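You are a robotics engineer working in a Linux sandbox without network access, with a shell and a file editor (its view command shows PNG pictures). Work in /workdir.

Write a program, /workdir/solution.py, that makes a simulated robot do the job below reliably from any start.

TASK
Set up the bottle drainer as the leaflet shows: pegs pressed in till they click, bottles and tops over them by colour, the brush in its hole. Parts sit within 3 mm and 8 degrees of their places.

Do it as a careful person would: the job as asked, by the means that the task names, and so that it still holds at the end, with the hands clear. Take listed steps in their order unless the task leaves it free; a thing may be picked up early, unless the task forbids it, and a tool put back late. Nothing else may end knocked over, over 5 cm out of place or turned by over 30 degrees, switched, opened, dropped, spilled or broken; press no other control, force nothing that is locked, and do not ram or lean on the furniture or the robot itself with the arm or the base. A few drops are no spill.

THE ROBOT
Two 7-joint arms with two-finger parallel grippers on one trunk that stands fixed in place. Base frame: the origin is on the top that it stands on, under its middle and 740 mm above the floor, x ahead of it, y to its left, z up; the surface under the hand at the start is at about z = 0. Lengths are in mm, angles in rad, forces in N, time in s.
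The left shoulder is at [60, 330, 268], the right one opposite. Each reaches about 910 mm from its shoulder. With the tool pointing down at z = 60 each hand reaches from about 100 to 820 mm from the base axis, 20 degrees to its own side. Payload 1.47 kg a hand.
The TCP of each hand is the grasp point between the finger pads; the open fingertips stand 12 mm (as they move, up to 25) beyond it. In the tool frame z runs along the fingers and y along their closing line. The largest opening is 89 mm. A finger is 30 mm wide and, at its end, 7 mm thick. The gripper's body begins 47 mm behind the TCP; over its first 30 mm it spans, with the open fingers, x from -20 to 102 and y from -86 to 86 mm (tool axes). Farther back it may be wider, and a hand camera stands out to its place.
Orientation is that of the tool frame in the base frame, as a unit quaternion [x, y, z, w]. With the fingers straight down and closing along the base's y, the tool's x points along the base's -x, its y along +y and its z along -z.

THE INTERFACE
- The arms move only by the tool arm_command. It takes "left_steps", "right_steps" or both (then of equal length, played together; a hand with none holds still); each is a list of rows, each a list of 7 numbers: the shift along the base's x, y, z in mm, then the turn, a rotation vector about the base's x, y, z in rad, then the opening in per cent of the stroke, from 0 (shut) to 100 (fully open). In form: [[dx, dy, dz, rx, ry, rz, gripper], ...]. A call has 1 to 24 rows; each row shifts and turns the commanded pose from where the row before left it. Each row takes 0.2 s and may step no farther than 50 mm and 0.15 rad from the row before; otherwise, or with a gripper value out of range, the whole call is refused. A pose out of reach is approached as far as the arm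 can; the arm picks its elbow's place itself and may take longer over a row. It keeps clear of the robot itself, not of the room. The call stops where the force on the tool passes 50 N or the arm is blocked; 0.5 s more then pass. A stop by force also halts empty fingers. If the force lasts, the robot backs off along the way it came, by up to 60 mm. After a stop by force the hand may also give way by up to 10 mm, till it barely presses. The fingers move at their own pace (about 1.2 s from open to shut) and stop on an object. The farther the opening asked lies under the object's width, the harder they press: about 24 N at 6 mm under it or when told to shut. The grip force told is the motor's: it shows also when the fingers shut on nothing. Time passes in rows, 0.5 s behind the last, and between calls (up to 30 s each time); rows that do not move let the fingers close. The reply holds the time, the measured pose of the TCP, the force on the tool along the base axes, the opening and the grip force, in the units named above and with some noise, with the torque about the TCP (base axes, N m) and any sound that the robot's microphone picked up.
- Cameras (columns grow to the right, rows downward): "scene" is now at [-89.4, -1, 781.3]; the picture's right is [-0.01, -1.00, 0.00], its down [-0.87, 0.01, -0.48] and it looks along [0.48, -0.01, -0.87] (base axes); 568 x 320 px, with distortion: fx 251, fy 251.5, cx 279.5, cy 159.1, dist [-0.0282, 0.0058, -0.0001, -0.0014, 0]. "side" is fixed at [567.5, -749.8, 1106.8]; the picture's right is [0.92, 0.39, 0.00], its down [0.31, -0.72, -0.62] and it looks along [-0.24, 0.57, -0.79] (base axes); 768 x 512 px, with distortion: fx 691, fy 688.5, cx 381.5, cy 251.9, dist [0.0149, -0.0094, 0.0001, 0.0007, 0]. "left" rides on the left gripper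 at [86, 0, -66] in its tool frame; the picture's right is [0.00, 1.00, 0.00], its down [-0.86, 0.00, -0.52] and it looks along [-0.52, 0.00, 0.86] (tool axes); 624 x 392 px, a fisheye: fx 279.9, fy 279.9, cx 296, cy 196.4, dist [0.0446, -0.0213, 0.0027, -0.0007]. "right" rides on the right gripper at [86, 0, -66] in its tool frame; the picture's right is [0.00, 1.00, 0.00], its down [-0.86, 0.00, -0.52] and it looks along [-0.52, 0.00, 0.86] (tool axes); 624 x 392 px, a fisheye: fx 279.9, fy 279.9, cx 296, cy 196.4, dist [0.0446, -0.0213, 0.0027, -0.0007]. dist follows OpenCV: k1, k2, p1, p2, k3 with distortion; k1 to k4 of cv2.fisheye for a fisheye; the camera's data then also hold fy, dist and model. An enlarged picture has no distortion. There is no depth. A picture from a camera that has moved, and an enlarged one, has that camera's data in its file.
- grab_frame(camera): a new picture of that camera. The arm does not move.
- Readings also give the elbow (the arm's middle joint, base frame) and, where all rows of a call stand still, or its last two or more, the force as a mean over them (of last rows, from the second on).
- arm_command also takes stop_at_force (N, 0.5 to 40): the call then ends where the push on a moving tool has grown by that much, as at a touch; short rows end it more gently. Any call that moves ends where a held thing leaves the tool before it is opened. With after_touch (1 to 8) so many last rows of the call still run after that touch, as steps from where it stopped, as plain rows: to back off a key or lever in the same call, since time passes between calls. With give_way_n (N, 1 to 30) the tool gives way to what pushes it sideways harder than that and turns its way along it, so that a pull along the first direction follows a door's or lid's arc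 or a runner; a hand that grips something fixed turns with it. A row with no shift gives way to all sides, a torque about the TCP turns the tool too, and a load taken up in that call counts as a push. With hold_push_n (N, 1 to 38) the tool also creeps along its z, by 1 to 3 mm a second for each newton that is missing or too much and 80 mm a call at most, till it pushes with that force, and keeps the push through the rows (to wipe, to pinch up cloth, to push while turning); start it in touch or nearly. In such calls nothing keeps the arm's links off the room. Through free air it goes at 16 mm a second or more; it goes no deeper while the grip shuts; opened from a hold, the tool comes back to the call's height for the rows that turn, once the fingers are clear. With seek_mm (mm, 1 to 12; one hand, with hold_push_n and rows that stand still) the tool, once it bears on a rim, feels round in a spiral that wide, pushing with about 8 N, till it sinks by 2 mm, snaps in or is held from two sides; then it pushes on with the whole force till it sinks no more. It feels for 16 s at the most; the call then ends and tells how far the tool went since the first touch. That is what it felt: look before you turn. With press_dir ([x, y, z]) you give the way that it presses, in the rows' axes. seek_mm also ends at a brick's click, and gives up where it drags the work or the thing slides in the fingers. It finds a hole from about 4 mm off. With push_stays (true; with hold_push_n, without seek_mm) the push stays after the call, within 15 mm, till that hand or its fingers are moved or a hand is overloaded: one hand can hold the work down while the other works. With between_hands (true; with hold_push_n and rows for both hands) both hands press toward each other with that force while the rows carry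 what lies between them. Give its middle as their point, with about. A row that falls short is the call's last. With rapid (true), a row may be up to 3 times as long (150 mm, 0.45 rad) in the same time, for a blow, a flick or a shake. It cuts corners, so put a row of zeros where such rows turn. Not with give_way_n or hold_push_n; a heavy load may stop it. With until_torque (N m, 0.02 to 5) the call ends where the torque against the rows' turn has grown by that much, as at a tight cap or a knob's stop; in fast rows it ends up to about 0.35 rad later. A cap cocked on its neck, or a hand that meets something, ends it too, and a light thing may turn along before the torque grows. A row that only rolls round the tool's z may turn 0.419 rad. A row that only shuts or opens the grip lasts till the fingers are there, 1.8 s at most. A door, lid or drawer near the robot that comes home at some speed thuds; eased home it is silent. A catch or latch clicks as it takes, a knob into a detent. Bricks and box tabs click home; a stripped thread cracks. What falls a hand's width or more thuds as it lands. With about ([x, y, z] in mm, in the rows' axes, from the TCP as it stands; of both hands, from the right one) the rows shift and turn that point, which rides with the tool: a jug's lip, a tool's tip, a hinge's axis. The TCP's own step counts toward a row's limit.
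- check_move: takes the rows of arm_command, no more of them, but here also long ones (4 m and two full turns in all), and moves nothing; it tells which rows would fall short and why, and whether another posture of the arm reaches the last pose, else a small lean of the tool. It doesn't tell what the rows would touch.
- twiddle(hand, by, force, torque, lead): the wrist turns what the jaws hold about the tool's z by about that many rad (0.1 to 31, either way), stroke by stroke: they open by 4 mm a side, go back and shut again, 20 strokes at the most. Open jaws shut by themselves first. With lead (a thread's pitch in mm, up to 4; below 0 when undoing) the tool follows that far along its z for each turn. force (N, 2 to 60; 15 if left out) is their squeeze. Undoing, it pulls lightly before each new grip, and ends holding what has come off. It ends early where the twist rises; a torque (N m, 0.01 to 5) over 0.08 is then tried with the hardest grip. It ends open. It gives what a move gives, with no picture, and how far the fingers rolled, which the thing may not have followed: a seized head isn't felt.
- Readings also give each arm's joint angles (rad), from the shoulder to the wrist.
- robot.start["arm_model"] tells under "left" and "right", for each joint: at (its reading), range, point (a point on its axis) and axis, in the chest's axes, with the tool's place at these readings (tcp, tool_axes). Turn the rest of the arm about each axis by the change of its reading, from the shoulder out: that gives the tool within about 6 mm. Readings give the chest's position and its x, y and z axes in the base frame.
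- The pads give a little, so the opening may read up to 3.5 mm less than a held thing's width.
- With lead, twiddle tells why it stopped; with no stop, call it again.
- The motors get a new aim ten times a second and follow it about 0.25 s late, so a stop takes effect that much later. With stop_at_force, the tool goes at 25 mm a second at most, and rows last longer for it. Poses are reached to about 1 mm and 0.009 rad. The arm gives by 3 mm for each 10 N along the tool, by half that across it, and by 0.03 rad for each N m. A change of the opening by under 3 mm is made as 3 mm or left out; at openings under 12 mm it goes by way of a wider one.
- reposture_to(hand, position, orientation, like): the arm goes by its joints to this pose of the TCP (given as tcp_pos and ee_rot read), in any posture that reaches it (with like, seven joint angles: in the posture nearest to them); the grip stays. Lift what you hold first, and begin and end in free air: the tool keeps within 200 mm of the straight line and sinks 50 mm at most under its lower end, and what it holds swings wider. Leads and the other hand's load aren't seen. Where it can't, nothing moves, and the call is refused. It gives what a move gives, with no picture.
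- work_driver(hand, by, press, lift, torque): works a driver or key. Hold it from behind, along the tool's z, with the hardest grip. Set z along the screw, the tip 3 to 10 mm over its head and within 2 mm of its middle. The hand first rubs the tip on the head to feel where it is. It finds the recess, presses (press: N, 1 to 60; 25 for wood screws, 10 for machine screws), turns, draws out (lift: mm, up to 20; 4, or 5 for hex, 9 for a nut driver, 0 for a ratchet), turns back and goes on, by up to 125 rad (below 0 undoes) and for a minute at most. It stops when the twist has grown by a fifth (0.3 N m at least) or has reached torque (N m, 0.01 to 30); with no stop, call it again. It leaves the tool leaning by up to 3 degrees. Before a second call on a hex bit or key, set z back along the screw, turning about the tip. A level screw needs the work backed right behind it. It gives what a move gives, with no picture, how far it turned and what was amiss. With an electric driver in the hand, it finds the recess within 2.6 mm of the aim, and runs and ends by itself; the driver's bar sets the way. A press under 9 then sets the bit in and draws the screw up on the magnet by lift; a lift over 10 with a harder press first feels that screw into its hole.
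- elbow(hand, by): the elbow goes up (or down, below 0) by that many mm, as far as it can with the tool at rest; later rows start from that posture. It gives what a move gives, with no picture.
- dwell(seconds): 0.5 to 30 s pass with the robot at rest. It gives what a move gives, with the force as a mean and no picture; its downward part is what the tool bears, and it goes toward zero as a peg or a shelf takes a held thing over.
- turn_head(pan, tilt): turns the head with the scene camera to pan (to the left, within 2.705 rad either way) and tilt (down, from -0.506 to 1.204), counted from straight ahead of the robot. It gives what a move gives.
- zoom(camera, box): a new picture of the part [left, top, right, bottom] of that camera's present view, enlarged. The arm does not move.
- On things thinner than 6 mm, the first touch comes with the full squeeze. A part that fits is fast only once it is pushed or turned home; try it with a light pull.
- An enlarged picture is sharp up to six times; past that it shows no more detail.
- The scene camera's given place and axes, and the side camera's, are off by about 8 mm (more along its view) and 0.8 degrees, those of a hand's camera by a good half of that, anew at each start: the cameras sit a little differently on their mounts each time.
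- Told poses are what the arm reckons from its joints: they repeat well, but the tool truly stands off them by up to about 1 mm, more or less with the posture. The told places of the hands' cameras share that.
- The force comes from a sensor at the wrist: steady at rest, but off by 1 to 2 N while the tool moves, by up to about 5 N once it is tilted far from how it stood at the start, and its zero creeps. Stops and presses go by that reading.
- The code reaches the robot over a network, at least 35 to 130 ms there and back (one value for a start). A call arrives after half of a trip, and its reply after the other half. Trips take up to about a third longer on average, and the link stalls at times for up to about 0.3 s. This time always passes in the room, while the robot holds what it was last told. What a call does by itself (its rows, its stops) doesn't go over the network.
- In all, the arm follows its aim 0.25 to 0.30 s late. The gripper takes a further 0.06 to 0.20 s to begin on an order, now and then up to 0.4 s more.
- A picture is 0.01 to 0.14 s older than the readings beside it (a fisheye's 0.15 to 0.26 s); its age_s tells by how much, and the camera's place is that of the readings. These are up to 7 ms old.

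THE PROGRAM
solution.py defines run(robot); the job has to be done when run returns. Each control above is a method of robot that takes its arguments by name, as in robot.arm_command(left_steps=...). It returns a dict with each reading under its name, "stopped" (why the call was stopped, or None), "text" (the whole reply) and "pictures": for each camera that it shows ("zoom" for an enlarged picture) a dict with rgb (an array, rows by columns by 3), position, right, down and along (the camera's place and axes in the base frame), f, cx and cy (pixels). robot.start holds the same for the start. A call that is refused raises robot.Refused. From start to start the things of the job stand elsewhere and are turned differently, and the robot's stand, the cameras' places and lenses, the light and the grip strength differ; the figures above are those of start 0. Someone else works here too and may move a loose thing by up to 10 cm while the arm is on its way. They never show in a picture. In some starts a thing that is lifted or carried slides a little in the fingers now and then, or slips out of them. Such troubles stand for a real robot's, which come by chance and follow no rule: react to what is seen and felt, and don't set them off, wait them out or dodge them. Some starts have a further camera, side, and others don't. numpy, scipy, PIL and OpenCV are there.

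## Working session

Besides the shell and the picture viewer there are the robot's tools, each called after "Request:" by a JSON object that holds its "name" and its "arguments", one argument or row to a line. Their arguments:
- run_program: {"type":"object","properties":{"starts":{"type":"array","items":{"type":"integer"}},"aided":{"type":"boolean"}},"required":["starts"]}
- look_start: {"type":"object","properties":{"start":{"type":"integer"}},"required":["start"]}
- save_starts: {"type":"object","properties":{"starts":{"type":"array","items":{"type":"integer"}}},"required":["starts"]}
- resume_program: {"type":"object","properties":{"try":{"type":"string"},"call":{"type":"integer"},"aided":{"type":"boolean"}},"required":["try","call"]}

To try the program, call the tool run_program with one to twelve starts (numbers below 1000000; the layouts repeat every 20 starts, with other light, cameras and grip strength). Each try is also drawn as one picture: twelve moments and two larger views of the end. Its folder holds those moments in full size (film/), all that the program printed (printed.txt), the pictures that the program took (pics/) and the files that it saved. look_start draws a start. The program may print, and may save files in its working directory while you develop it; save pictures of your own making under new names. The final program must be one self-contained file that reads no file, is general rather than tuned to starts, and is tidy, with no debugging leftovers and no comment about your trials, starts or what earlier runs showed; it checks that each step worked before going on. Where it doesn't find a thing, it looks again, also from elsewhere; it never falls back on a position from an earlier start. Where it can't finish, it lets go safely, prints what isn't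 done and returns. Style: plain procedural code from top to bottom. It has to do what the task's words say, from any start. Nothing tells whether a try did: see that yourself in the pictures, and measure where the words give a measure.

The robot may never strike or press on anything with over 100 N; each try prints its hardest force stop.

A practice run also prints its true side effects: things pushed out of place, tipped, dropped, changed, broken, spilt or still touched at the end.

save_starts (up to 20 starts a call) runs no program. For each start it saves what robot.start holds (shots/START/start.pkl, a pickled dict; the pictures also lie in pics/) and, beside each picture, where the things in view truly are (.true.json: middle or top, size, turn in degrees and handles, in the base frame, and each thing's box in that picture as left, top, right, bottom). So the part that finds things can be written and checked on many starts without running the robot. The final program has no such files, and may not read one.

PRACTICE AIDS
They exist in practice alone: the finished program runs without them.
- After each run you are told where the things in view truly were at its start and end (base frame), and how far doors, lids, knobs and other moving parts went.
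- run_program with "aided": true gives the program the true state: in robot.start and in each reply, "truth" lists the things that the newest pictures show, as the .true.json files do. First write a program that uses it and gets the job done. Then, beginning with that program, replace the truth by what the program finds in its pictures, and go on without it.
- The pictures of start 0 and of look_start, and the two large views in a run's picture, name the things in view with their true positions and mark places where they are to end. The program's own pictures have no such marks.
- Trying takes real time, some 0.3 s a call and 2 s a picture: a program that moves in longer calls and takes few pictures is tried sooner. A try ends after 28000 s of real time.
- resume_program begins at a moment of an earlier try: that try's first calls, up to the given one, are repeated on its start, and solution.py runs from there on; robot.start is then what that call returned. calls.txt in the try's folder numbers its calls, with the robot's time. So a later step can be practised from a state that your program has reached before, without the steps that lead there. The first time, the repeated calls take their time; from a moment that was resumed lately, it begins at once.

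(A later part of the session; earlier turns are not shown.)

```bash
cd /workdir && ls -la . src && cat build.sh && cat src/a_head.py
```

```text
.:
total 128
drwxr-xr-x  9 agent agent  4096 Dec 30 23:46 .
drwxr-xr-x 22 root  root   4096 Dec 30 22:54 ..
drwxr-xr-x  2 agent agent  4096 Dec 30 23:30 __pycache__
-rw-r--r--  1 agent agent  2458 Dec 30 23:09 ba.py
-rwxr-xr-x  1 agent agent    98 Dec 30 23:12 build.sh
-rw-r--r--  1 agent agent  3667 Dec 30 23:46 dev.py
-rw-r--r--  1 agent agent   661 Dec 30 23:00 e1.py
-rw-r--r--  1 agent agent  1394 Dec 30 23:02 e2.py
-rw-r--r--  1 agent agent  1521 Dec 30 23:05 e3.py
-rw-r--r--  1 agent agent  2010 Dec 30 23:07 e4.py
-rw-r--r--  1 agent agent  4358 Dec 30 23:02 lib0.py
-rw-r--r--  1 agent agent   722 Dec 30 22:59 mont.py
drwxr-xr-x  2 agent agent  4096 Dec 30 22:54 pics
drwxr-xr-x 30 agent agent  4096 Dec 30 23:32 runs
drwxr-xr-x 22 agent agent  4096 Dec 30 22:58 shots
-rw-r--r--  1 agent agent   395 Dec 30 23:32 show.py
-rw-r--r--  1 agent agent 15260 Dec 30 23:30 solution.py
drwxr-xr-x  2 agent agent  4096 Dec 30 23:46 src
drwxr-xr-x  3 agent agent  4096 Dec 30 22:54 start0
-rw-r--r--  1 agent agent   754 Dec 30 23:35 t1.py
-rw-r--r--  1 agent agent  2667 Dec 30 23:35 t2.py
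-rw-r--r--  1 agent agent   755 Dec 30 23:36 t3.py
-rw-r--r--  1 agent agent  2910 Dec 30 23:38 t4.py
-rw-r--r--  1 agent agent   836 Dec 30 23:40 t5.py
-rw-r--r--  1 agent agent  1235 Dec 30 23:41 t6.py
-rw-r--r--  1 agent agent   694 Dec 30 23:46 t7.py
drwxr-xr-x  2 agent agent  4096 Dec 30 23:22 tmp

src:
total 84
drwxr-xr-x 2 agent agent  4096 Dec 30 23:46 .
drwxr-xr-x 9 agent agent  4096 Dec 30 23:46 ..
-rw-r--r-- 1 agent agent  8815 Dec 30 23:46 a_head.py
-rw-r--r-- 1 agent agent  3197 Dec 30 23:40 b_camera.py
-rw-r--r-- 1 agent agent  6236 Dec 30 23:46 c_motion.py
-rw-r--r-- 1 agent agent  7495 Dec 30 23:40 d_fit.py
-rw-r--r-- 1 agent agent  8665 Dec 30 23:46 e_find.py
-rw-r--r-- 1 agent agent 12713 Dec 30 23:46 f_plan.py
-rw-r--r-- 1 agent agent  2095 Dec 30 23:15 x5.py
-rw-r--r-- 1 agent agent   535 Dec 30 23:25 x6.py
-rw-r--r-- 1 agent agent  2357 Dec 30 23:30 x7.py
-rw-r--r-- 1 agent agent  2074 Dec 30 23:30 x_exp.py
#!/bin/bash
cd /workdir; cat src/[a-w]_*.py "$@" > solution.py; python3 -m py_compile solution.py
"""Set up the bottle drainer: long pegs, short pegs, bottles, tops and the brush, in that order.

Lengths are in mm, angles in rad, forces in N.  Every thing is a dict with its kind, foot and axis.
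A part is a solid of revolution: its foot is the middle of the end that belongs downward and its axis
runs from there to the other end.  A plate (base, tray, leaflet) has a level axis, its own x.
"""
import itertools

import cv2
import numpy as np
from scipy.optimize import least_squares
from scipy.spatial.transform import Rotation

UP = np.array([0.0, 0.0, 1.0])
HANDS = ("left", "right")
SIDE = {"left": 1, "right": -1}
STROKE = 89.0

# Plates in their own axes: the corners of the upper face, and holes as (x, y, z, radius).
# The base's x runs to the brush's end and its y from the FRONT row to the back row.
BASE_TOP, TRAY_FLOOR = 27.0, 4.0
CORNERS = {"base": [(-150, -75, 27), (150, -75, 27), (150, 75, 27), (-150, 75, 27)],
           "tray": [(-100, -140, 12), (100, -140, 12), (100, 140, 12), (-100, 140, 12)],
           "leaflet": [(-210, 0, 0), (210, 0, 0), (210, 137, 270), (-210, 137, 270)]}
HOLES = {"base": [(x, y, 27, 5.2) for y in (36, -40) for x in (-110, -30, 50)] + [(120, 0, 27, 7.4)],
         "tray": [(x, y, 17, 5.5) for y in (10, -80) for x in (-55, 0, 55)] + [(0, 95, 26, 7.4)],
         "leaflet": []}
CORNERS = {kind: np.array(corners, float) for kind, corners in CORNERS.items()}
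HOLES = {kind: np.array(holes, float).reshape(-1, 4) for kind, holes in HOLES.items()}

# The parts' profiles as (height over the foot, radius).
TENON = [(0, 0), (0, 3.8), (1.3, 5), (13.7, 5), (13.7, 6.9)]
PROFILES = {
    "long peg": TENON + [(92, 6.9), (94.7, 6.6), (97, 5), (98.5, 2.7), (99, 0)],
    "short peg": TENON + [(33, 6.9), (35.7, 6.6), (38, 5), (39.5, 2.7), (40, 0)],
    "bottle": [(0, 0), (0, 17.7), (13.6, 17.5), (26.4, 25.4), (100.7, 25.2), (104.4, 24), (106, 20.7), (106, 0)],
    "top": [(0, 0), (0, 21.7), (17, 21.9), (17, 15.5), (21, 15.8), (25, 15), (30.4, 12.5), (34.2, 8.1), (38, 5.7),
            (42, 5.2), (46.3, 5.7), (50, 4.2), (51.2, 0)],
    "brush": [(0, 0), (0, 6.8), (83, 6.8), (96, 4), (97, 15), (150, 15), (150, 0)]}
PROFILES = {kind: np.array(profile, float) for kind, profile in PROFILES.items()}
RING, BRISTLES = 17.5, 95.0                                 # where a top's ring ends and the brush's head begins
SUNK = {"long peg": 14, "short peg": 14, "brush": 23}       # how much of a standing part its hole hides

# Colours as the logarithms of red over green and green over blue, counted from those of the base's wood.
HUES = [("green", -0.42, 0.0), ("green", -0.26, -0.03), ("pink", 0.12, -0.3), ("pink", 0.0, -0.36),
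        ("pink", 0.05, -0.22), ("blue", -0.3, -0.46), ("blue", -0.45, -0.6), ("yellow", 0.05, 0.58),
        ("peg", 0.06, 0.08), ("peg", 0.12, 0.18), ("teat", -0.02, 0.18), ("", -0.21, -0.38), ("", -0.14, -0.24),
        ("", -0.07, -0.13), ("", 0.0, -0.02), ("", -0.85, -0.35), ("", 0.42, 0.2)]

# The leaflet's steps as (kind, colour, hole of the base, height of the part's foot over the table).
ROW_COLOURS = ("pink", "green", "blue")
SLOTS = ([("long peg", "peg", hole, 13.0) for hole in range(3)]
         + [("short peg", "peg", hole, 13.0) for hole in range(3, 6)]
         + [("bottle", colour, hole, BASE_TOP) for hole, colour in enumerate(ROW_COLOURS)]
         + [("top", colour, hole, BASE_TOP) for hole, colour in enumerate(ROW_COLOURS, 3)]
         + [("brush", "yellow", 6, 5.0)])

# A hand camera's place and its right, down and along axes (columns), in the tool's frame.
MOUNT_PLACE = np.array([86.4, 0.0, -66.2])
MOUNT_AXES = np.array([[0, -0.856, -0.517], [1, 0, 0], [0, -0.517, 0.856]])

JOB = {}    # the robot, its newest readings and what has been found out about the scene
ARMS = {hand: {} for hand in HANDS}


class Trouble(Exception):
    """A step did not go as planned."""


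# ---------------------------------------------------------------- geometry

def norm(v):
    return np.linalg.norm(v, axis=-1)


def unit(v):
    return v / np.maximum(norm(v), 1e-9)[..., None]


def turn(vector):
    return cv2.Rodrigues(np.asarray(vector, float))[0]


def turn_between(start, end):
    return Rotation.from_matrix(end @ start.T).as_rotvec()


def turn_onto(start, end):
    """The smallest turn that brings one unit vector onto another."""
    normal = np.cross(start, end)
    return turn(unit(normal) * np.arctan2(norm(normal), start @ end))


def heading(angle):
    return np.array([np.cos(angle), np.sin(angle), 0.0])


def azimuth(vector):
    return np.arctan2(vector[1], vector[0])


def tool_axes(yaw, tilt=0.0):
    """The tool pointing down with its camera on the side of yaw, and the fingers tipped that way by tilt."""
    return turn([0, 0, yaw]) @ turn([0, -tilt, 0]) @ np.diag([1.0, -1.0, -1.0])


def box_corners(middle, half):
    return np.asarray(middle, float) + np.array(list(itertools.product((-1, 1), repeat=3))) * half


def level_grid(middle, half, step, z):
    offsets = np.arange(-half, half + step / 2, step)
    x, y = np.meshgrid(middle[0] + offsets, middle[1] + offsets)
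    return np.stack([x, y, np.full_like(x, z)], -1)


# ---------------------------------------------------------------- shapes

def plate_axes(plate):
    return np.column_stack([plate["axis"], np.cross(UP, plate["axis"]), UP])


def on_plate(plate, local):
    return plate["foot"] + np.asarray(local, float)[..., :3] @ plate_axes(plate).T


def over_plate(plate, points):
    local = (points - plate["foot"]) @ plate_axes(plate)
    return np.all(abs(local[..., :2]) < CORNERS[plate["kind"]][2, :2], axis=-1)


def floor_height(points):
    """The height of what a thing at these places rests on."""
    height = np.zeros(np.shape(points)[:-1])
    for kind, level in (("tray", TRAY_FLOOR), ("base", BASE_TOP)):
        if kind in JOB:
            height = np.where(over_plate(JOB[kind], points), level, height)
    return height


def length(kind):
    return PROFILES[kind][-1, 0] if kind in PROFILES else 0.0


def radius_at(kind, height):
    return np.interp(height, *PROFILES[kind].T, left=-1, right=-1)


def middle_of(thing):
    return thing["foot"] + thing["axis"] * length(thing["kind"]) / 2


def stands(part):
    return part["axis"][2] > 0.8


def beads(part, step=6.0):
    """Points along a part's axis, and its radius at each."""
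    heights = np.linspace(1.5, length(part["kind"]) - 1.5, int(length(part["kind"]) / step) + 2)
    return part["foot"] + heights[:, None] * part["axis"], radius_at(part["kind"], heights)


def lowest(part):
    centres, radii = beads(part, 2)
    return min(centres[:, 2] - radii * norm(part["axis"][:2])) - 1.5 * abs(part["axis"][2])


def bounds(part, margin):
    """Corners of boxes that hold a part."""
    centres, radii = beads(part, 30)
    return np.vstack([box_corners(centre, radius + margin) for centre, radius in zip(centres, radii)])


def carried(thing, shift, axes):
    """A thing that is given in a frame, told in the axes in which that frame is given."""
    return dict(thing, foot=shift + axes @ thing["foot"], axis=axes @ thing["axis"])


def seen_from(thing, shift, axes):
    return carried(thing, -axes.T @ shift, axes.T)


def seated(slot):
    """The part of a slot as it is to sit on the base."""
    kind, colour, hole, level = SLOTS[slot]
    return dict(kind=kind, colour=colour, foot=on_plate(JOB["base"], [*HOLES["base"][hole, :2], level]), axis=UP)


def parts_about():
    """All parts that are known to be on the table, a tray or the base."""
    return JOB["loose"] + [seated(slot) for slot in JOB["filled"]]


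def fingertip(width):
    """How far the fingertips stand beyond the TCP."""
    return 25.2 - 13 * ((width - 18) / 71) ** 2


def gripper_boxes(width):
    """Boxes (low and high corner, in the tool's frame): four for the fingers, then the rest of the hand."""
    tip, inner = fingertip(width), width / 2
    half = np.array([[(-15, inner, tip - 8), (15, inner + 7, tip)],
                     [(-15, inner, tip - 40), (15, inner + 13, tip - 8)],
                     [(-12, inner, -47), (12, inner + 30, tip - 36)],
                     [(-12, inner, -85), (12, 56 + 0.38 * width, tip - 55)]])
    body = [[(-24, -52, -80), (24, 52, -47)], [(-39, -52, -160), (39, 52, -80)], [(-59, -17, -125), (-33, 17, -78)],
            [(73, -17, -102), (112, 17, -61)], [(37, -17, -132), (92, 17, -85)], [(-44, -44, -330), (44, 44, -160)]]
    return np.concatenate([np.sort(np.stack([half, half * [1, -1, 1]], 1).reshape(-1, 2, 3), axis=1), body])


def gripper_gap(points, width):
    """How far points, given in the tool's frame, lie from the gripper."""
    low, high = gripper_boxes(width).transpose(1, 0, 2)
    return norm(np.maximum(np.maximum(low - points[..., None, :], points[..., None, :] - high), 0)).min(-1)
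```

```bash
cd /workdir && cat src/b_camera.py src/c_motion.py
```

```text
# ---------------------------------------------------------------- pictures

def project(pic, points):
    local = (np.asarray(points, float) - pic["position"]) @ pic["axes"]
    x, y, z = local[..., 0], local[..., 1], local[..., 2]
    k = pic.get("dist")
    if pic.get("model") == "fisheye":
        radius = np.hypot(x, y) + 1e-9
        t = np.arctan2(radius, z)
        scale = t * (1 + k[0] * t ** 2 + k[1] * t ** 4 + k[2] * t ** 6 + k[3] * t ** 8) / radius
    else:
        scale = 1 / np.maximum(z, 1.0)
        if k is not None:
            r2 = np.minimum((x * x + y * y) * scale ** 2, 4.0)
            scale = scale * (1 + k[0] * r2 + k[1] * r2 ** 2)
    return np.stack([pic["f"] * x * scale + pic["cx"], pic.get("fy", pic["f"]) * y * scale + pic["cy"]], -1)


def rays(pic, pixels):
    """The lines of sight of an enlarged picture's pixels."""
    flat = (np.asarray(pixels, float) - [pic["cx"], pic["cy"]]) / pic["f"]
    return np.concatenate([flat, np.ones_like(flat[..., :1])], -1) @ pic["axes"].T


def at_height(pic, pixels, z):
    sight = rays(pic, pixels)
    return pic["position"] + sight * ((z - pic["position"][2]) / np.minimum(sight[..., 2:], -1e-3))


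def in_view(pic, points, margin=2):
    pixels = project(pic, points)
    size = np.array(pic["rgb"].shape[1::-1])
    return np.all((pixels >= margin) & (pixels < size - 1 - margin), axis=-1)


def sample(pic, image, points):
    """What an image that belongs to a picture shows at a two-dimensional array of places."""
    pixels = project(pic, points).astype(np.float32)
    return cv2.remap(image, pixels[..., 0], pixels[..., 1], cv2.INTER_LINEAR, borderMode=cv2.BORDER_REPLICATE)


def mounted(pic, fix):
    """The picture with its hand camera's place corrected by a shift and a small turn on the mount."""
    tcp, axes = pic["tool"]
    return dict(pic, position=tcp + axes @ (MOUNT_PLACE + fix[:3]), axes=axes @ turn(fix[3:6]) @ MOUNT_AXES)


def prepared(camera, raw):
    pic = dict(raw, camera=camera, position=np.array(raw["position"], float),
               axes=np.column_stack([raw["right"], raw["down"], raw["along"]]))
    if camera in HANDS:
        pic["tool"] = tool_pose(camera)[0], Rotation.from_matrix(pic["axes"] @ MOUNT_AXES.T).as_matrix()
        pic = mounted(dict(pic, width=opening(camera), held=ARMS[camera]["held"]), ARMS[camera]["fix"])
    return pic


def whole_view(camera):
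    """A camera's present geometry; a hand camera's follows from the pose of its tool."""
    if camera in HANDS:
        return mounted(dict(JOB["lenses"][camera], tool=tool_pose(camera)), ARMS[camera]["fix"])
    return JOB["lenses"][camera]


def photo(camera, points, pad=4):
    """An enlarged picture that holds the given points as far as the camera sees them."""
    if camera in HANDS:
        come_to_rest(camera)
    view = whole_view(camera)
    size = np.array(view["rgb"].shape[1::-1])
    pixels = project(view, np.reshape(points, (-1, 3)))
    low = np.clip(pixels.min(0) - pad, 0, size - 50)
    high = np.clip(pixels.max(0) + pad, low + 40, size)
    reply = JOB["robot"].zoom(camera=camera, box=[int(v) for v in (*low, *high)])
    return prepared(camera, reply["pictures"]["zoom"])


# ---------------------------------------------------------------- the arms

def other(hand):
    return HANDS[hand == "left"]


def tool_pose(hand):
    reading = JOB["reading"]
    return np.array(reading[hand + "_tcp_pos"], float), Rotation.from_quat(reading[hand + "_ee_rot"]).as_matrix()


def joints(hand):
    return np.array(JOB["reading"][hand + "_joint angles"], float)


def opening(hand):
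    return float(JOB["reading"][hand + "_width"])


def force(hand):
    return np.array(JOB["reading"][hand + "_force"], float)


def forward(hand, q):
    """The tool's pose and each joint's place and axis at the joint angles q."""
    model = ARMS[hand]["model"]
    spin, shift = np.eye(3), JOB["chest"]
    places, axes = [], []
    for point, axis, angle in zip(model["point"], unit(model["axis"]), q - model["at"]):
        places.append(spin @ point + shift)
        axes.append(spin @ axis)
        step = turn(axis * angle)
        shift = shift + spin @ (point - step @ point)
        spin = spin @ step
    return spin @ model["tcp"] + shift, spin @ model["tool_axes"].T, np.array(places), np.array(axes)


def inverse(hand, tcp, axes, q):
    """Joint angles near q that put the tool at a pose, or None."""
    low, high = ARMS[hand]["model"]["range"].T
    for _ in range(40):
        at, now, places, hinges = forward(hand, q)
        error = np.r_[tcp - at, 200 * turn_between(now, axes)]
        if norm(error) < 0.5:
            return q
        jacobian = np.c_[np.cross(hinges, at - places), 200 * hinges].T
        for _ in range(2):
            step = jacobian.T @ np.linalg.solve(jacobian @ jacobian.T + 50 * np.eye(6), error)
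            jacobian = jacobian * ((q + step > low + 0.1) & (q + step < high - 0.1) | (abs(step) > 0.5))
        q = np.clip(q + step * min(1, 0.4 / (abs(step).max() + 1e-9)), low + 0.1, high - 0.1)
    return None


def shoulder(hand):
    return ARMS[hand]["model"]["point"][0] + JOB["chest"]


def bearing(hand, point):
    """The direction in which a point lies from an arm's shoulder."""
    return azimuth(point - shoulder(hand))


def posture(hand, tcp, axes, swing=0.0):
    """Joint angles for a pose with the elbow up, and swung out of the arm's plane by about swing."""
    q = np.array([-SIDE[hand] * bearing(hand, tcp - 200 * axes[:, 2]) - swing, -0.3, swing, 2.2, 0, 1.2, 0])
    _, now, _, hinges = forward(hand, q)
    q[6] = np.arctan2(np.cross(now[:, 0], axes[:, 0]) @ hinges[6], now[:, 0] @ axes[:, 0])
    return inverse(hand, tcp, axes, q)


def take_reply(hand, reply):
    """Keep a reply's readings and sounds, and notice when a held part has left the fingers."""
    JOB["reading"], held = reply, ARMS[hand]["held"]
    JOB["clicked"] |= "snap" in str(reply.get("heard"))
    if held and opening(hand) < held["width"] - 5:
        ARMS[hand].update(held=None, aim=tool_pose(hand), still=False)
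        JOB["hints"].insert(0, tool_pose(hand)[0])
        raise Trouble(f"the {held['kind']} slipped out of the fingers")


def command(hand, rows, **options):
    """Play rows on one arm and keep track of the pose that it aims for; tell whether all were played."""
    arm = ARMS[hand]
    for first in range(0, len(rows), 24):
        chunk = [[float(v) for v in row] for row in rows[first:first + 24]]
        reply = JOB["robot"].arm_command(**{hand + "_steps": chunk}, **options)
        tcp, axes = arm["aim"]
        for row in chunk:
            tcp, axes = tcp + row[:3], turn(row[3:6]) @ axes
        arm["aim"], arm["grip"] = (tcp, axes), chunk[-1][6]
        arm["still"] = not np.any(np.array(chunk)[-2:, :6]) and not reply["stopped"] and not options
        take_reply(hand, reply)
        if reply["stopped"]:
            arm["aim"] = tool_pose(hand)
            return False
    return True


def rest_rows(hand, count):
    return [[0] * 6 + [ARMS[hand]["grip"]]] * count


def come_to_rest(hand):
    if not ARMS[hand]["still"]:
        command(hand, rest_rows(hand, 2))


def rows_through(hand, poses, step, spin=0.14):
    """Rows from the present aim through a list of poses; a pose that is repeated makes a pause."""
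    tcp, axes = ARMS[hand]["aim"]
    rows = []
    for goal, goal_axes in poses:
        shift, twist = goal - tcp, turn_between(axes, goal_axes)
        count = int(np.ceil(max(norm(shift) / step, norm(twist) / spin, 1e-6)))
        rows += [[*(shift / count), *(twist / count), ARMS[hand]["grip"]]] * count
        tcp, axes = goal, goal_axes
    return rows


def move(hand, tcp, axes=None, step=25.0, **options):
    axes = ARMS[hand]["aim"][1] if axes is None else axes
    return command(hand, rows_through(hand, [(tcp, axes)], step), **options)


def set_opening(hand, width):
    grip = float(np.clip(100 * width / STROKE, 0, 100))
    if grip != ARMS[hand]["grip"]:
        command(hand, [[0] * 6 + [grip]])


def verdict(hand, poses):
    """What the robot says about reaching these poses one after the other."""
    rows = [[float(v) for v in row] for row in rows_through(hand, poses, np.inf, np.inf)]
    return JOB["robot"].check_move(**{hand + "_steps": rows})["text"]


def in_reach(hand, poses):
    return "would fall short" not in verdict(hand, poses)


def reposture(hand, tcp, axes, q):
    try:
        reply = JOB["robot"].reposture_to(hand=hand, position=tcp.tolist(), like=q.tolist(),
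                                          orientation=Rotation.from_matrix(axes).as_quat().tolist())
    except JOB["robot"].Refused as refusal:
        raise Trouble(f"the {hand} arm cannot get there: {refusal}") from None
    take_reply(hand, reply)
    ARMS[hand].update(aim=tool_pose(hand), still=False)


def wake(robot):
    start = robot.start
    JOB.clear()
    JOB.update(robot=robot, reading=start, chest=np.array(start["chest position"], float), loose=[], filled=[],
               hints=[], barred=[], wood={}, clicked=False)
    for hand, arm in ARMS.items():
        arm.clear()
        arm.update(model={key: np.array(value, float) for key, value in start["arm_model"][hand].items()},
                   aim=tool_pose(hand), grip=100.0, still=True, fix=np.zeros(6), held=None, parked=False)
    JOB["lenses"] = {camera: prepared(camera, start["pictures"][camera]) for camera in HANDS + ("scene",)}
```

```bash
cd /workdir && cat src/d_fit.py src/e_find.py
```

```text
# ---------------------------------------------------------------- fitting outlines to edges

def tones(pic):
    """Brightness, red over green and green over blue, all as logarithms."""
    if "tones" not in pic:
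        smooth = cv2.GaussianBlur(pic["rgb"].astype(np.float32), (0, 0), 1.0)
        pic["tones"] = np.log(smooth + 8) @ np.array([[0.3, 1, 0], [0.5, -1, 1], [0.2, 0, -1]], np.float32)
    return pic["tones"]


def edge_map(pic, blur=0):
    """Edges as vectors at twice the angle of their normal; a clear edge has a length of about one."""
    if ("edges", blur) not in pic:
        image = tones(pic) * np.array([1, 3, 2], np.float32)
        image[..., 1:] = cv2.GaussianBlur(image[..., 1:], (0, 0), 0.8)
        gx, gy = cv2.Scharr(image, -1, 1, 0) / 32, cv2.Scharr(image, -1, 0, 1) / 32
        field = np.dstack([(gx * gx - gy * gy).sum(2), 2 * (gx * gy).sum(2)])
        field = cv2.GaussianBlur(field, (0, 0), 0.6)
        strength = norm(field)
        floor = 4 * np.median(strength) + 5e-5
        field /= (cv2.dilate(strength, np.ones((7, 7), np.uint8)) + floor)[..., None]
        if blur:
            field = cv2.GaussianBlur(field, (0, 0), blur) * np.hypot(1, blur / 1.2)
        pic["edges", blur] = field.astype(np.float32)
    return pic["edges", blur]


def edge_response(pic, points, across, places, blur=0):
    """How well edges that face along `across` at points are met at each point's row of places."""
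    normal = unit(project(pic, points + across) - project(pic, points))
    doubled = np.c_[normal[:, 0] ** 2 - normal[:, 1] ** 2, 2 * normal[:, 0] * normal[:, 1]]
    return np.einsum("ijk,ik->ij", sample(pic, edge_map(pic, blur), places), doubled)


def part_outline(part, eye):
    """Points of a part's silhouette as seen from eye, and the silhouette's direction at each."""
    kind, foot, axis = part["kind"], part["foot"], part["axis"]
    profile = PROFILES[kind]
    rise = (eye - foot) @ axis
    front = unit(eye - foot - rise * axis + 1e-6)
    side, distance = np.cross(axis, front), (eye - foot) @ front
    run = np.diff(profile, axis=0)
    limits = (run[:, 0] * profile[1:, 1] - run[:, 1] * (profile[1:, 0] - rise)) / (run[:, 0] * distance + 1e-6)
    rows = []
    for start, step, limit, onward in zip(profile, run, limits, [*limits[1:], limits[-1]]):
        count = round(np.hypot(*step) / 2.5)
        if abs(limit) < 1:
            rows += [(*(start + step * (i + 0.5) / count), way * np.arccos(limit), *step, 0)
                     for i in range(count) for way in (-1, 1)]
        low, high = np.sort(np.arccos(np.clip([limit, onward], -1, 1)))
        count = round((high - low) * (start + step)[1] / 2)
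        rows += [(*(start + step), way * (low + (high - low) * (i + 0.5) / count), 0, 0, 1)
                 for i in range(count) for way in (-1, 1)]
    height, radius, angle, climb, widen, circle = np.array(rows).T[..., None]
    outward = np.cos(angle) * front + np.sin(angle) * side
    points = foot + height * axis + radius * outward
    ahead = points[:, None] + unit(eye - points)[:, None] * np.geomspace(1.5, 60, 14)[:, None] - foot
    level = ahead @ axis
    keep = np.all(norm(ahead - level[..., None] * axis) > radius_at(kind, level) - 0.4, axis=1)
    if stands(part) and not part.get("lifted"):
        keep &= height[:, 0] > SUNK.get(kind, -1)
    if kind == "brush":
        keep &= height[:, 0] < BRISTLES
    return points[keep], (climb * axis + widen * outward + circle * np.cross(axis, outward))[keep]


def plate_outline(plate):
    """Points of a plate's edges and holes, and the outline's direction at each."""
    corners, points, directions = CORNERS[plate["kind"]], [], []
    for start, end in zip(corners, np.roll(corners, -1, 0)):
        shares = np.linspace(0.08, 0.92, int(norm(end - start) / 8))
        points += [start + share * (end - start) for share in shares]
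        directions += [unit(end - start)] * len(shares)
    for hole, angle in itertools.product(HOLES[plate["kind"]], np.arange(16) * np.pi / 8):
        points.append(hole[:3] + hole[3] * heading(angle))
        directions.append(heading(angle + np.pi / 2))
    return on_plate(plate, points), np.array(directions) @ plate_axes(plate).T


def unhidden(pic, points, thing):
    """Which points of a thing a picture shows past the fingers and the other parts."""
    keep, sight = in_view(pic, points), unit(pic["position"] - points)
    others = parts_about()
    if "tool" in pic:
        tcp, axes = pic["tool"]
        local, back = (points - tcp) @ axes, sight @ axes
        travel = np.maximum((np.array([-13, 0, 13]) - local[:, :1]) / np.maximum(back[:, :1], 0.01), 0)
        keep &= gripper_gap(local[:, None] + travel[..., None] * back[:, None], pic["width"]).min(1) > 1
        if pic["held"] and not thing.get("lifted"):
            others = others + [carried(pic["held"], tcp, axes)]
    for part in others:
        if part["kind"] == thing["kind"] and norm(middle_of(part) - middle_of(thing)) < 12:
            continue
        centres, radii = beads(part)
        offsets = centres - points[:, None]
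        along = np.einsum("ijk,ik->ij", offsets, sight)
        keep &= np.all((along < 0) | (norm(offsets) ** 2 - along ** 2 > (radii + 1) ** 2), axis=1)
    return keep


def visible_outline(pic, thing):
    """The points of an outline that a picture shows, with the unit vectors across the outline."""
    points, directions = part_outline(thing, pic["position"]) if thing["kind"] in PROFILES else plate_outline(thing)
    keep = unhidden(pic, points, thing)
    return points[keep], unit(np.cross(points - pic["position"], directions))[keep]


def moved(thing, twist, pivot):
    spin = turn(twist[3:])
    return dict(thing, foot=pivot + spin @ (thing["foot"] - pivot) + twist[:3], axis=spin @ thing["axis"])


def settle(pics, thing, freedom, reach=6.0):
    """Fit a thing's outline to the edges in pictures.

    The rows of freedom are the twists that it may make, each as large as is plausible.
    The result's score is the share of its outline that lies on edges, in the worst picture.
    """
    pivot, amounts, fitted = middle_of(thing), np.zeros(len(freedom)), thing
    for spread in np.r_[np.geomspace(reach / 2, 0.4, 7), 0.4, 0.4]:
        matrix, pull, scores = np.eye(len(freedom)), -amounts, []
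        for pic in pics:
            points, across = visible_outline(pic, fitted)
            if len(points) < 8:
                scores.append(0.0)
                continue
            pixel = norm(points - pic["position"]).mean() / pic["f"]
            width = max(spread, 0.9 * pixel)
            offsets = np.linspace(-2.5, 2.5, 21 + 2 * int(width / pixel)) * width
            found = edge_response(pic, points, across, points[:, None] + offsets[:, None] * across[:, None])
            weights = np.maximum(found, 0) ** 3 * np.exp(-0.5 * (offsets / width) ** 2)
            gap = weights @ offsets / (weights.sum(1) + 1e-9)
            trust = weights.max(1) / (weights.max(1) + 0.05) / (4 * width ** 2)
            slope = np.c_[across, np.cross(points - pivot - (amounts @ freedom)[:3], across)] @ freedom.T
            matrix, pull = matrix + slope.T @ (slope * trust[:, None]), pull + slope.T @ (trust * gap) * 1.3
            scores.append(np.clip(found[:, abs(offsets) < 1.6 * width].max(1), 0, 0.7).mean() / 0.7)
        amounts = amounts + np.linalg.solve(matrix, pull)
        fitted = moved(thing, amounts @ freedom, pivot)
    return dict(fitted, score=min(scores))


# ---------------------------------------------------------------- finding things in pictures

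PLATE_FREEDOM = np.diag([8, 8, 0, 0, 0, 0.05])


def note_wood(pic, base):
    """Take the base's colour in a picture as that camera's reference."""
    local = level_grid([0, 0], 55, 5, BASE_TOP) * [2.4, 1, 1]
    shown = in_view(pic, on_plate(base, local))
    JOB["wood"][pic["camera"]] = np.median(sample(pic, tones(pic), on_plate(base, local))[shown], axis=0)[1:]


def hue_mask(pic, *names):
    if "hues" not in pic:
        chroma = cv2.GaussianBlur(tones(pic)[..., 1:], (0, 0), 1.0) - JOB["wood"][pic["camera"]]
        pic["hues"] = np.argmin([cv2.magnitude(chroma[..., 0] - a, chroma[..., 1] - b) for _, a, b in HUES], axis=0)
    return np.array([hue[0] in names for hue in HUES], np.float32)[pic["hues"]]


def colour_share(pic, part):
    """How much of the inside of a part's outline has the part's colours."""
    points, across = visible_outline(pic, part)
    if len(points) < 8:
        return 0.0
    heights = (points - part["foot"]) @ part["axis"]
    core = part["foot"] + np.clip(heights, 3, length(part["kind"]) - 3)[:, None] * part["axis"]
    inward = 3 * across * np.sign(((core - points) * across).sum(1, keepdims=True))
    names = ("peg", "teat") if part["colour"] == "peg" else (part["colour"],)
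    inside, outside = sample(pic, hue_mask(pic, *names), np.stack([points + inward, points - inward]))
    if part["kind"] != "top":
        return np.mean(inside - 0.6 * outside)
    teat = sample(pic, hue_mask(pic, "teat", "peg"), core[None])[0]
    return min(shares.mean() for shares in (inside[heights < RING], teat[heights > RING]) if len(shares))


def freedom_of(part, height):
    """The ways in which a part that is at rest may be off; height is the doubt about its level."""
    if stands(part):
        return np.diag([6, 6, height, 0.004, 0.004, 0])
    pitch = 0.15 if part["kind"] in ("top", "brush") else 0.02
    return np.vstack([np.diag([6, 6, height, 0, 0, 0.3]), np.r_[0, 0, 0, pitch * np.cross(UP, part["axis"])]])


def fit_part(pics, part, doubt):
    """A resting part's pose refined in pictures; its score is zero where its colours or its level are wrong."""
    part = settle(pics, part, freedom_of(part, doubt))
    if part["score"] < 0.45 or np.mean([colour_share(pic, part) for pic in pics]) < 0.35:
        return dict(part, score=0.0)
    floor = floor_height(middle_of(part))
    drop = min((lowest(part) - level for level in (floor, max(floor, TRAY_FLOOR))), key=abs)
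    if abs(drop) > 6:
        return dict(part, score=0.0)
    sight = unit(middle_of(part) - pics[0]["position"])
    return settle(pics, dict(part, foot=part["foot"] - drop * sight / sight[2]), freedom_of(part, 0.2), 3)


def scan(pic, thing, shifts, blur):
    """How well a thing's outline lies on edges when it is shifted by each of the shifts."""
    points, directions = part_outline(thing, pic["position"]) if thing["kind"] in PROFILES else plate_outline(thing)
    if len(points) < 8:
        return np.zeros(len(shifts))
    some = np.linspace(0, len(points) - 1, min(len(points), 48)).astype(int)
    points, across = points[some], unit(np.cross(points - pic["position"], directions))[some]
    return edge_response(pic, points, across, points[:, None] + shifts, blur).mean(0)


def resting_poses(kind, lying):
    """How a part may rest: its axis, the height of its coloured spot over the floor and over its foot."""
    spot = {"top": 12, "brush": 45}.get(kind, 0.6 * length(kind))
    if not lying:
        return [(UP, spot, spot)]
    pitch, level = {"top": (-0.15, 21), "brush": (0.085, 10.6)}.get(kind, (0, PROFILES[kind][:, 1].max()))
    angles = np.linspace(0, 2 * np.pi, int(0.6 * length(kind)), endpoint=False)
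    return [(unit(heading(angle) + pitch * UP), level, spot) for angle in angles]


def guesses(pic, kind, colour, middle, half, lying):
    """The likeliest poses of a part around a place."""
    poses, step, tile = resting_poses(kind, lying), 3 if kind in ("bottle", "top") else 2, 100 if lying else 36
    grid = level_grid(middle, half, step, poses[0][1] + 2)
    grid[..., 2] += floor_height(grid)
    mask = sample(pic, hue_mask(pic, colour), grid) * in_view(pic, grid)
    size, least = {"bottle": (11, 0.55), "top": (15, 0.25)}.get(kind, (4, 0.5))
    places = grid[cv2.blur(mask, (size, size)) > least]
    blur = round(0.6 * step * pic["f"] / norm(pic["position"] - middle), 1)
    tiles, found = np.unique(places[:, :2] // tile, axis=0, return_inverse=True)[1].ravel(), []
    for index in np.unique(tiles):
        group = places[tiles == index]
        for axis, _, spot in poses:
            part = dict(kind=kind, colour=colour, foot=group.mean(0) - spot * axis, axis=axis)
            scores = scan(pic, part, group - group.mean(0), blur)
            found += [(scores[i], dict(part, foot=group[i] - spot * axis)) for i in np.argsort(-scores)[:12]]
    best = []
    for score, part in sorted(found, key=lambda pair: -pair[0])[:400]:
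        if score > 0.2 and len(best) < 8 and all(
                norm(part["foot"] - seen["foot"]) + norm(middle_of(part) - middle_of(seen)) > 20 for seen in best):
            best.append(part)
    return best


def overlap(part, other):
    (centres, radii), (other_centres, other_radii) = beads(part), beads(other)
    return np.any(norm(centres[:, None] - other_centres) < 0.6 * (radii[:, None] + other_radii))


def missing_sorts():
    """The (kind, colour) of each part that has not been found, the tall ones first."""
    sorts = [slot[:2] for slot in SLOTS]
    for part in parts_about() + [arm["held"] for arm in ARMS.values() if arm["held"]]:
        sorts.remove((part["kind"], part["colour"]))
    return sorted(sorts, key=lambda sort: -length(sort[0]))


def find_parts(pics, middle, half):
    """Add to the loose parts those missing ones that two pictures agree on."""
    for kind, colour in dict.fromkeys(missing_sorts()):
        found = [fit_part(pics, guess, 3) for pic, lying in itertools.product(pics, (False, True))
                 for guess in guesses(pic, kind, colour, middle, half, lying)]
        for part in sorted(found, key=lambda part: -part["score"]):
            shown = [unhidden(pic, beads(part)[0], part).mean() for pic in pics]
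            if (part["score"] > 0.6 and (kind, colour) in missing_sorts() and min(shown) > 0.3
                    and not any(overlap(part, known) for known in parts_about())):
                JOB["loose"].append(part)


def find_plate(pic, kind, middle, half):
    """The best match for the base or the peg tray around a place, by its edges and its open holes."""
    step, holes = 2.0, HOLES[kind]
    grid = level_grid(middle, half + 180, step, holes[0, 2])
    shown = cv2.erode(in_view(pic, grid).astype(np.float32), np.ones((9, 9), np.uint8))
    flat = {"rgb": cv2.resize(sample(pic, pic["rgb"], level_grid(middle, half + 180, step / 2, holes[0, 2])),
                              grid.shape[:2], interpolation=cv2.INTER_AREA)}
    dark = np.clip(4 * (cv2.GaussianBlur(tones(flat)[..., 0], (0, 0), 3) - tones(flat)[..., 0]), -1, 1)
    field = np.dstack([edge_map(flat, 0.8), dark]) * shown[..., None]
    found = []
    for yaw in np.radians(np.arange(0, 360, 2)):
        plate = dict(kind=kind, foot=np.zeros(3), axis=heading(yaw))
        points, directions = (values[:-16 * len(holes)] for values in plate_outline(plate))
        pattern = np.zeros((181, 181, 3), np.float32)
        x, y = np.round(points[:, :2].T / step + 90).astype(int)
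        pattern[y, x, :2] = -np.c_[directions[:, 0] ** 2 - directions[:, 1] ** 2, 2 * directions[:, :2].prod(1)]
        x, y = np.round(on_plate(plate, holes)[:, :2].T / step + 90).astype(int)
        pattern[y, x, 2] = 14
        _, score, _, (x, y) = cv2.minMaxLoc(cv2.matchTemplate(field, pattern, cv2.TM_CCORR))
        found.append((score, dict(plate, foot=grid[y + 90, x + 90] * [1, 1, 0])))
    best = [plate for _, plate in sorted(found, key=lambda pair: -pair[0])[:6]]
    return max((settle([pic], plate, PLATE_FREEDOM) for plate in best), key=lambda plate: plate["score"])


def find_leaflet(pic):
    """The leaflet, which stands ahead of the robot and faces it."""
    shifts = level_grid([0, 0], 420, 4, 0)[:, 55:-55].reshape(-1, 3)
    found = []
    for yaw in np.radians(np.arange(-105, -74, 3)):
        leaflet = dict(kind="leaflet", foot=np.array([520.0, 0, 0]), axis=heading(yaw))
        scores = scan(pic, leaflet, shifts, 1.0)
        found.append(settle([pic], dict(leaflet, foot=leaflet["foot"] + shifts[scores.argmax()]), PLATE_FREEDOM, 10))
    return max(found, key=lambda leaflet: leaflet["score"])
```

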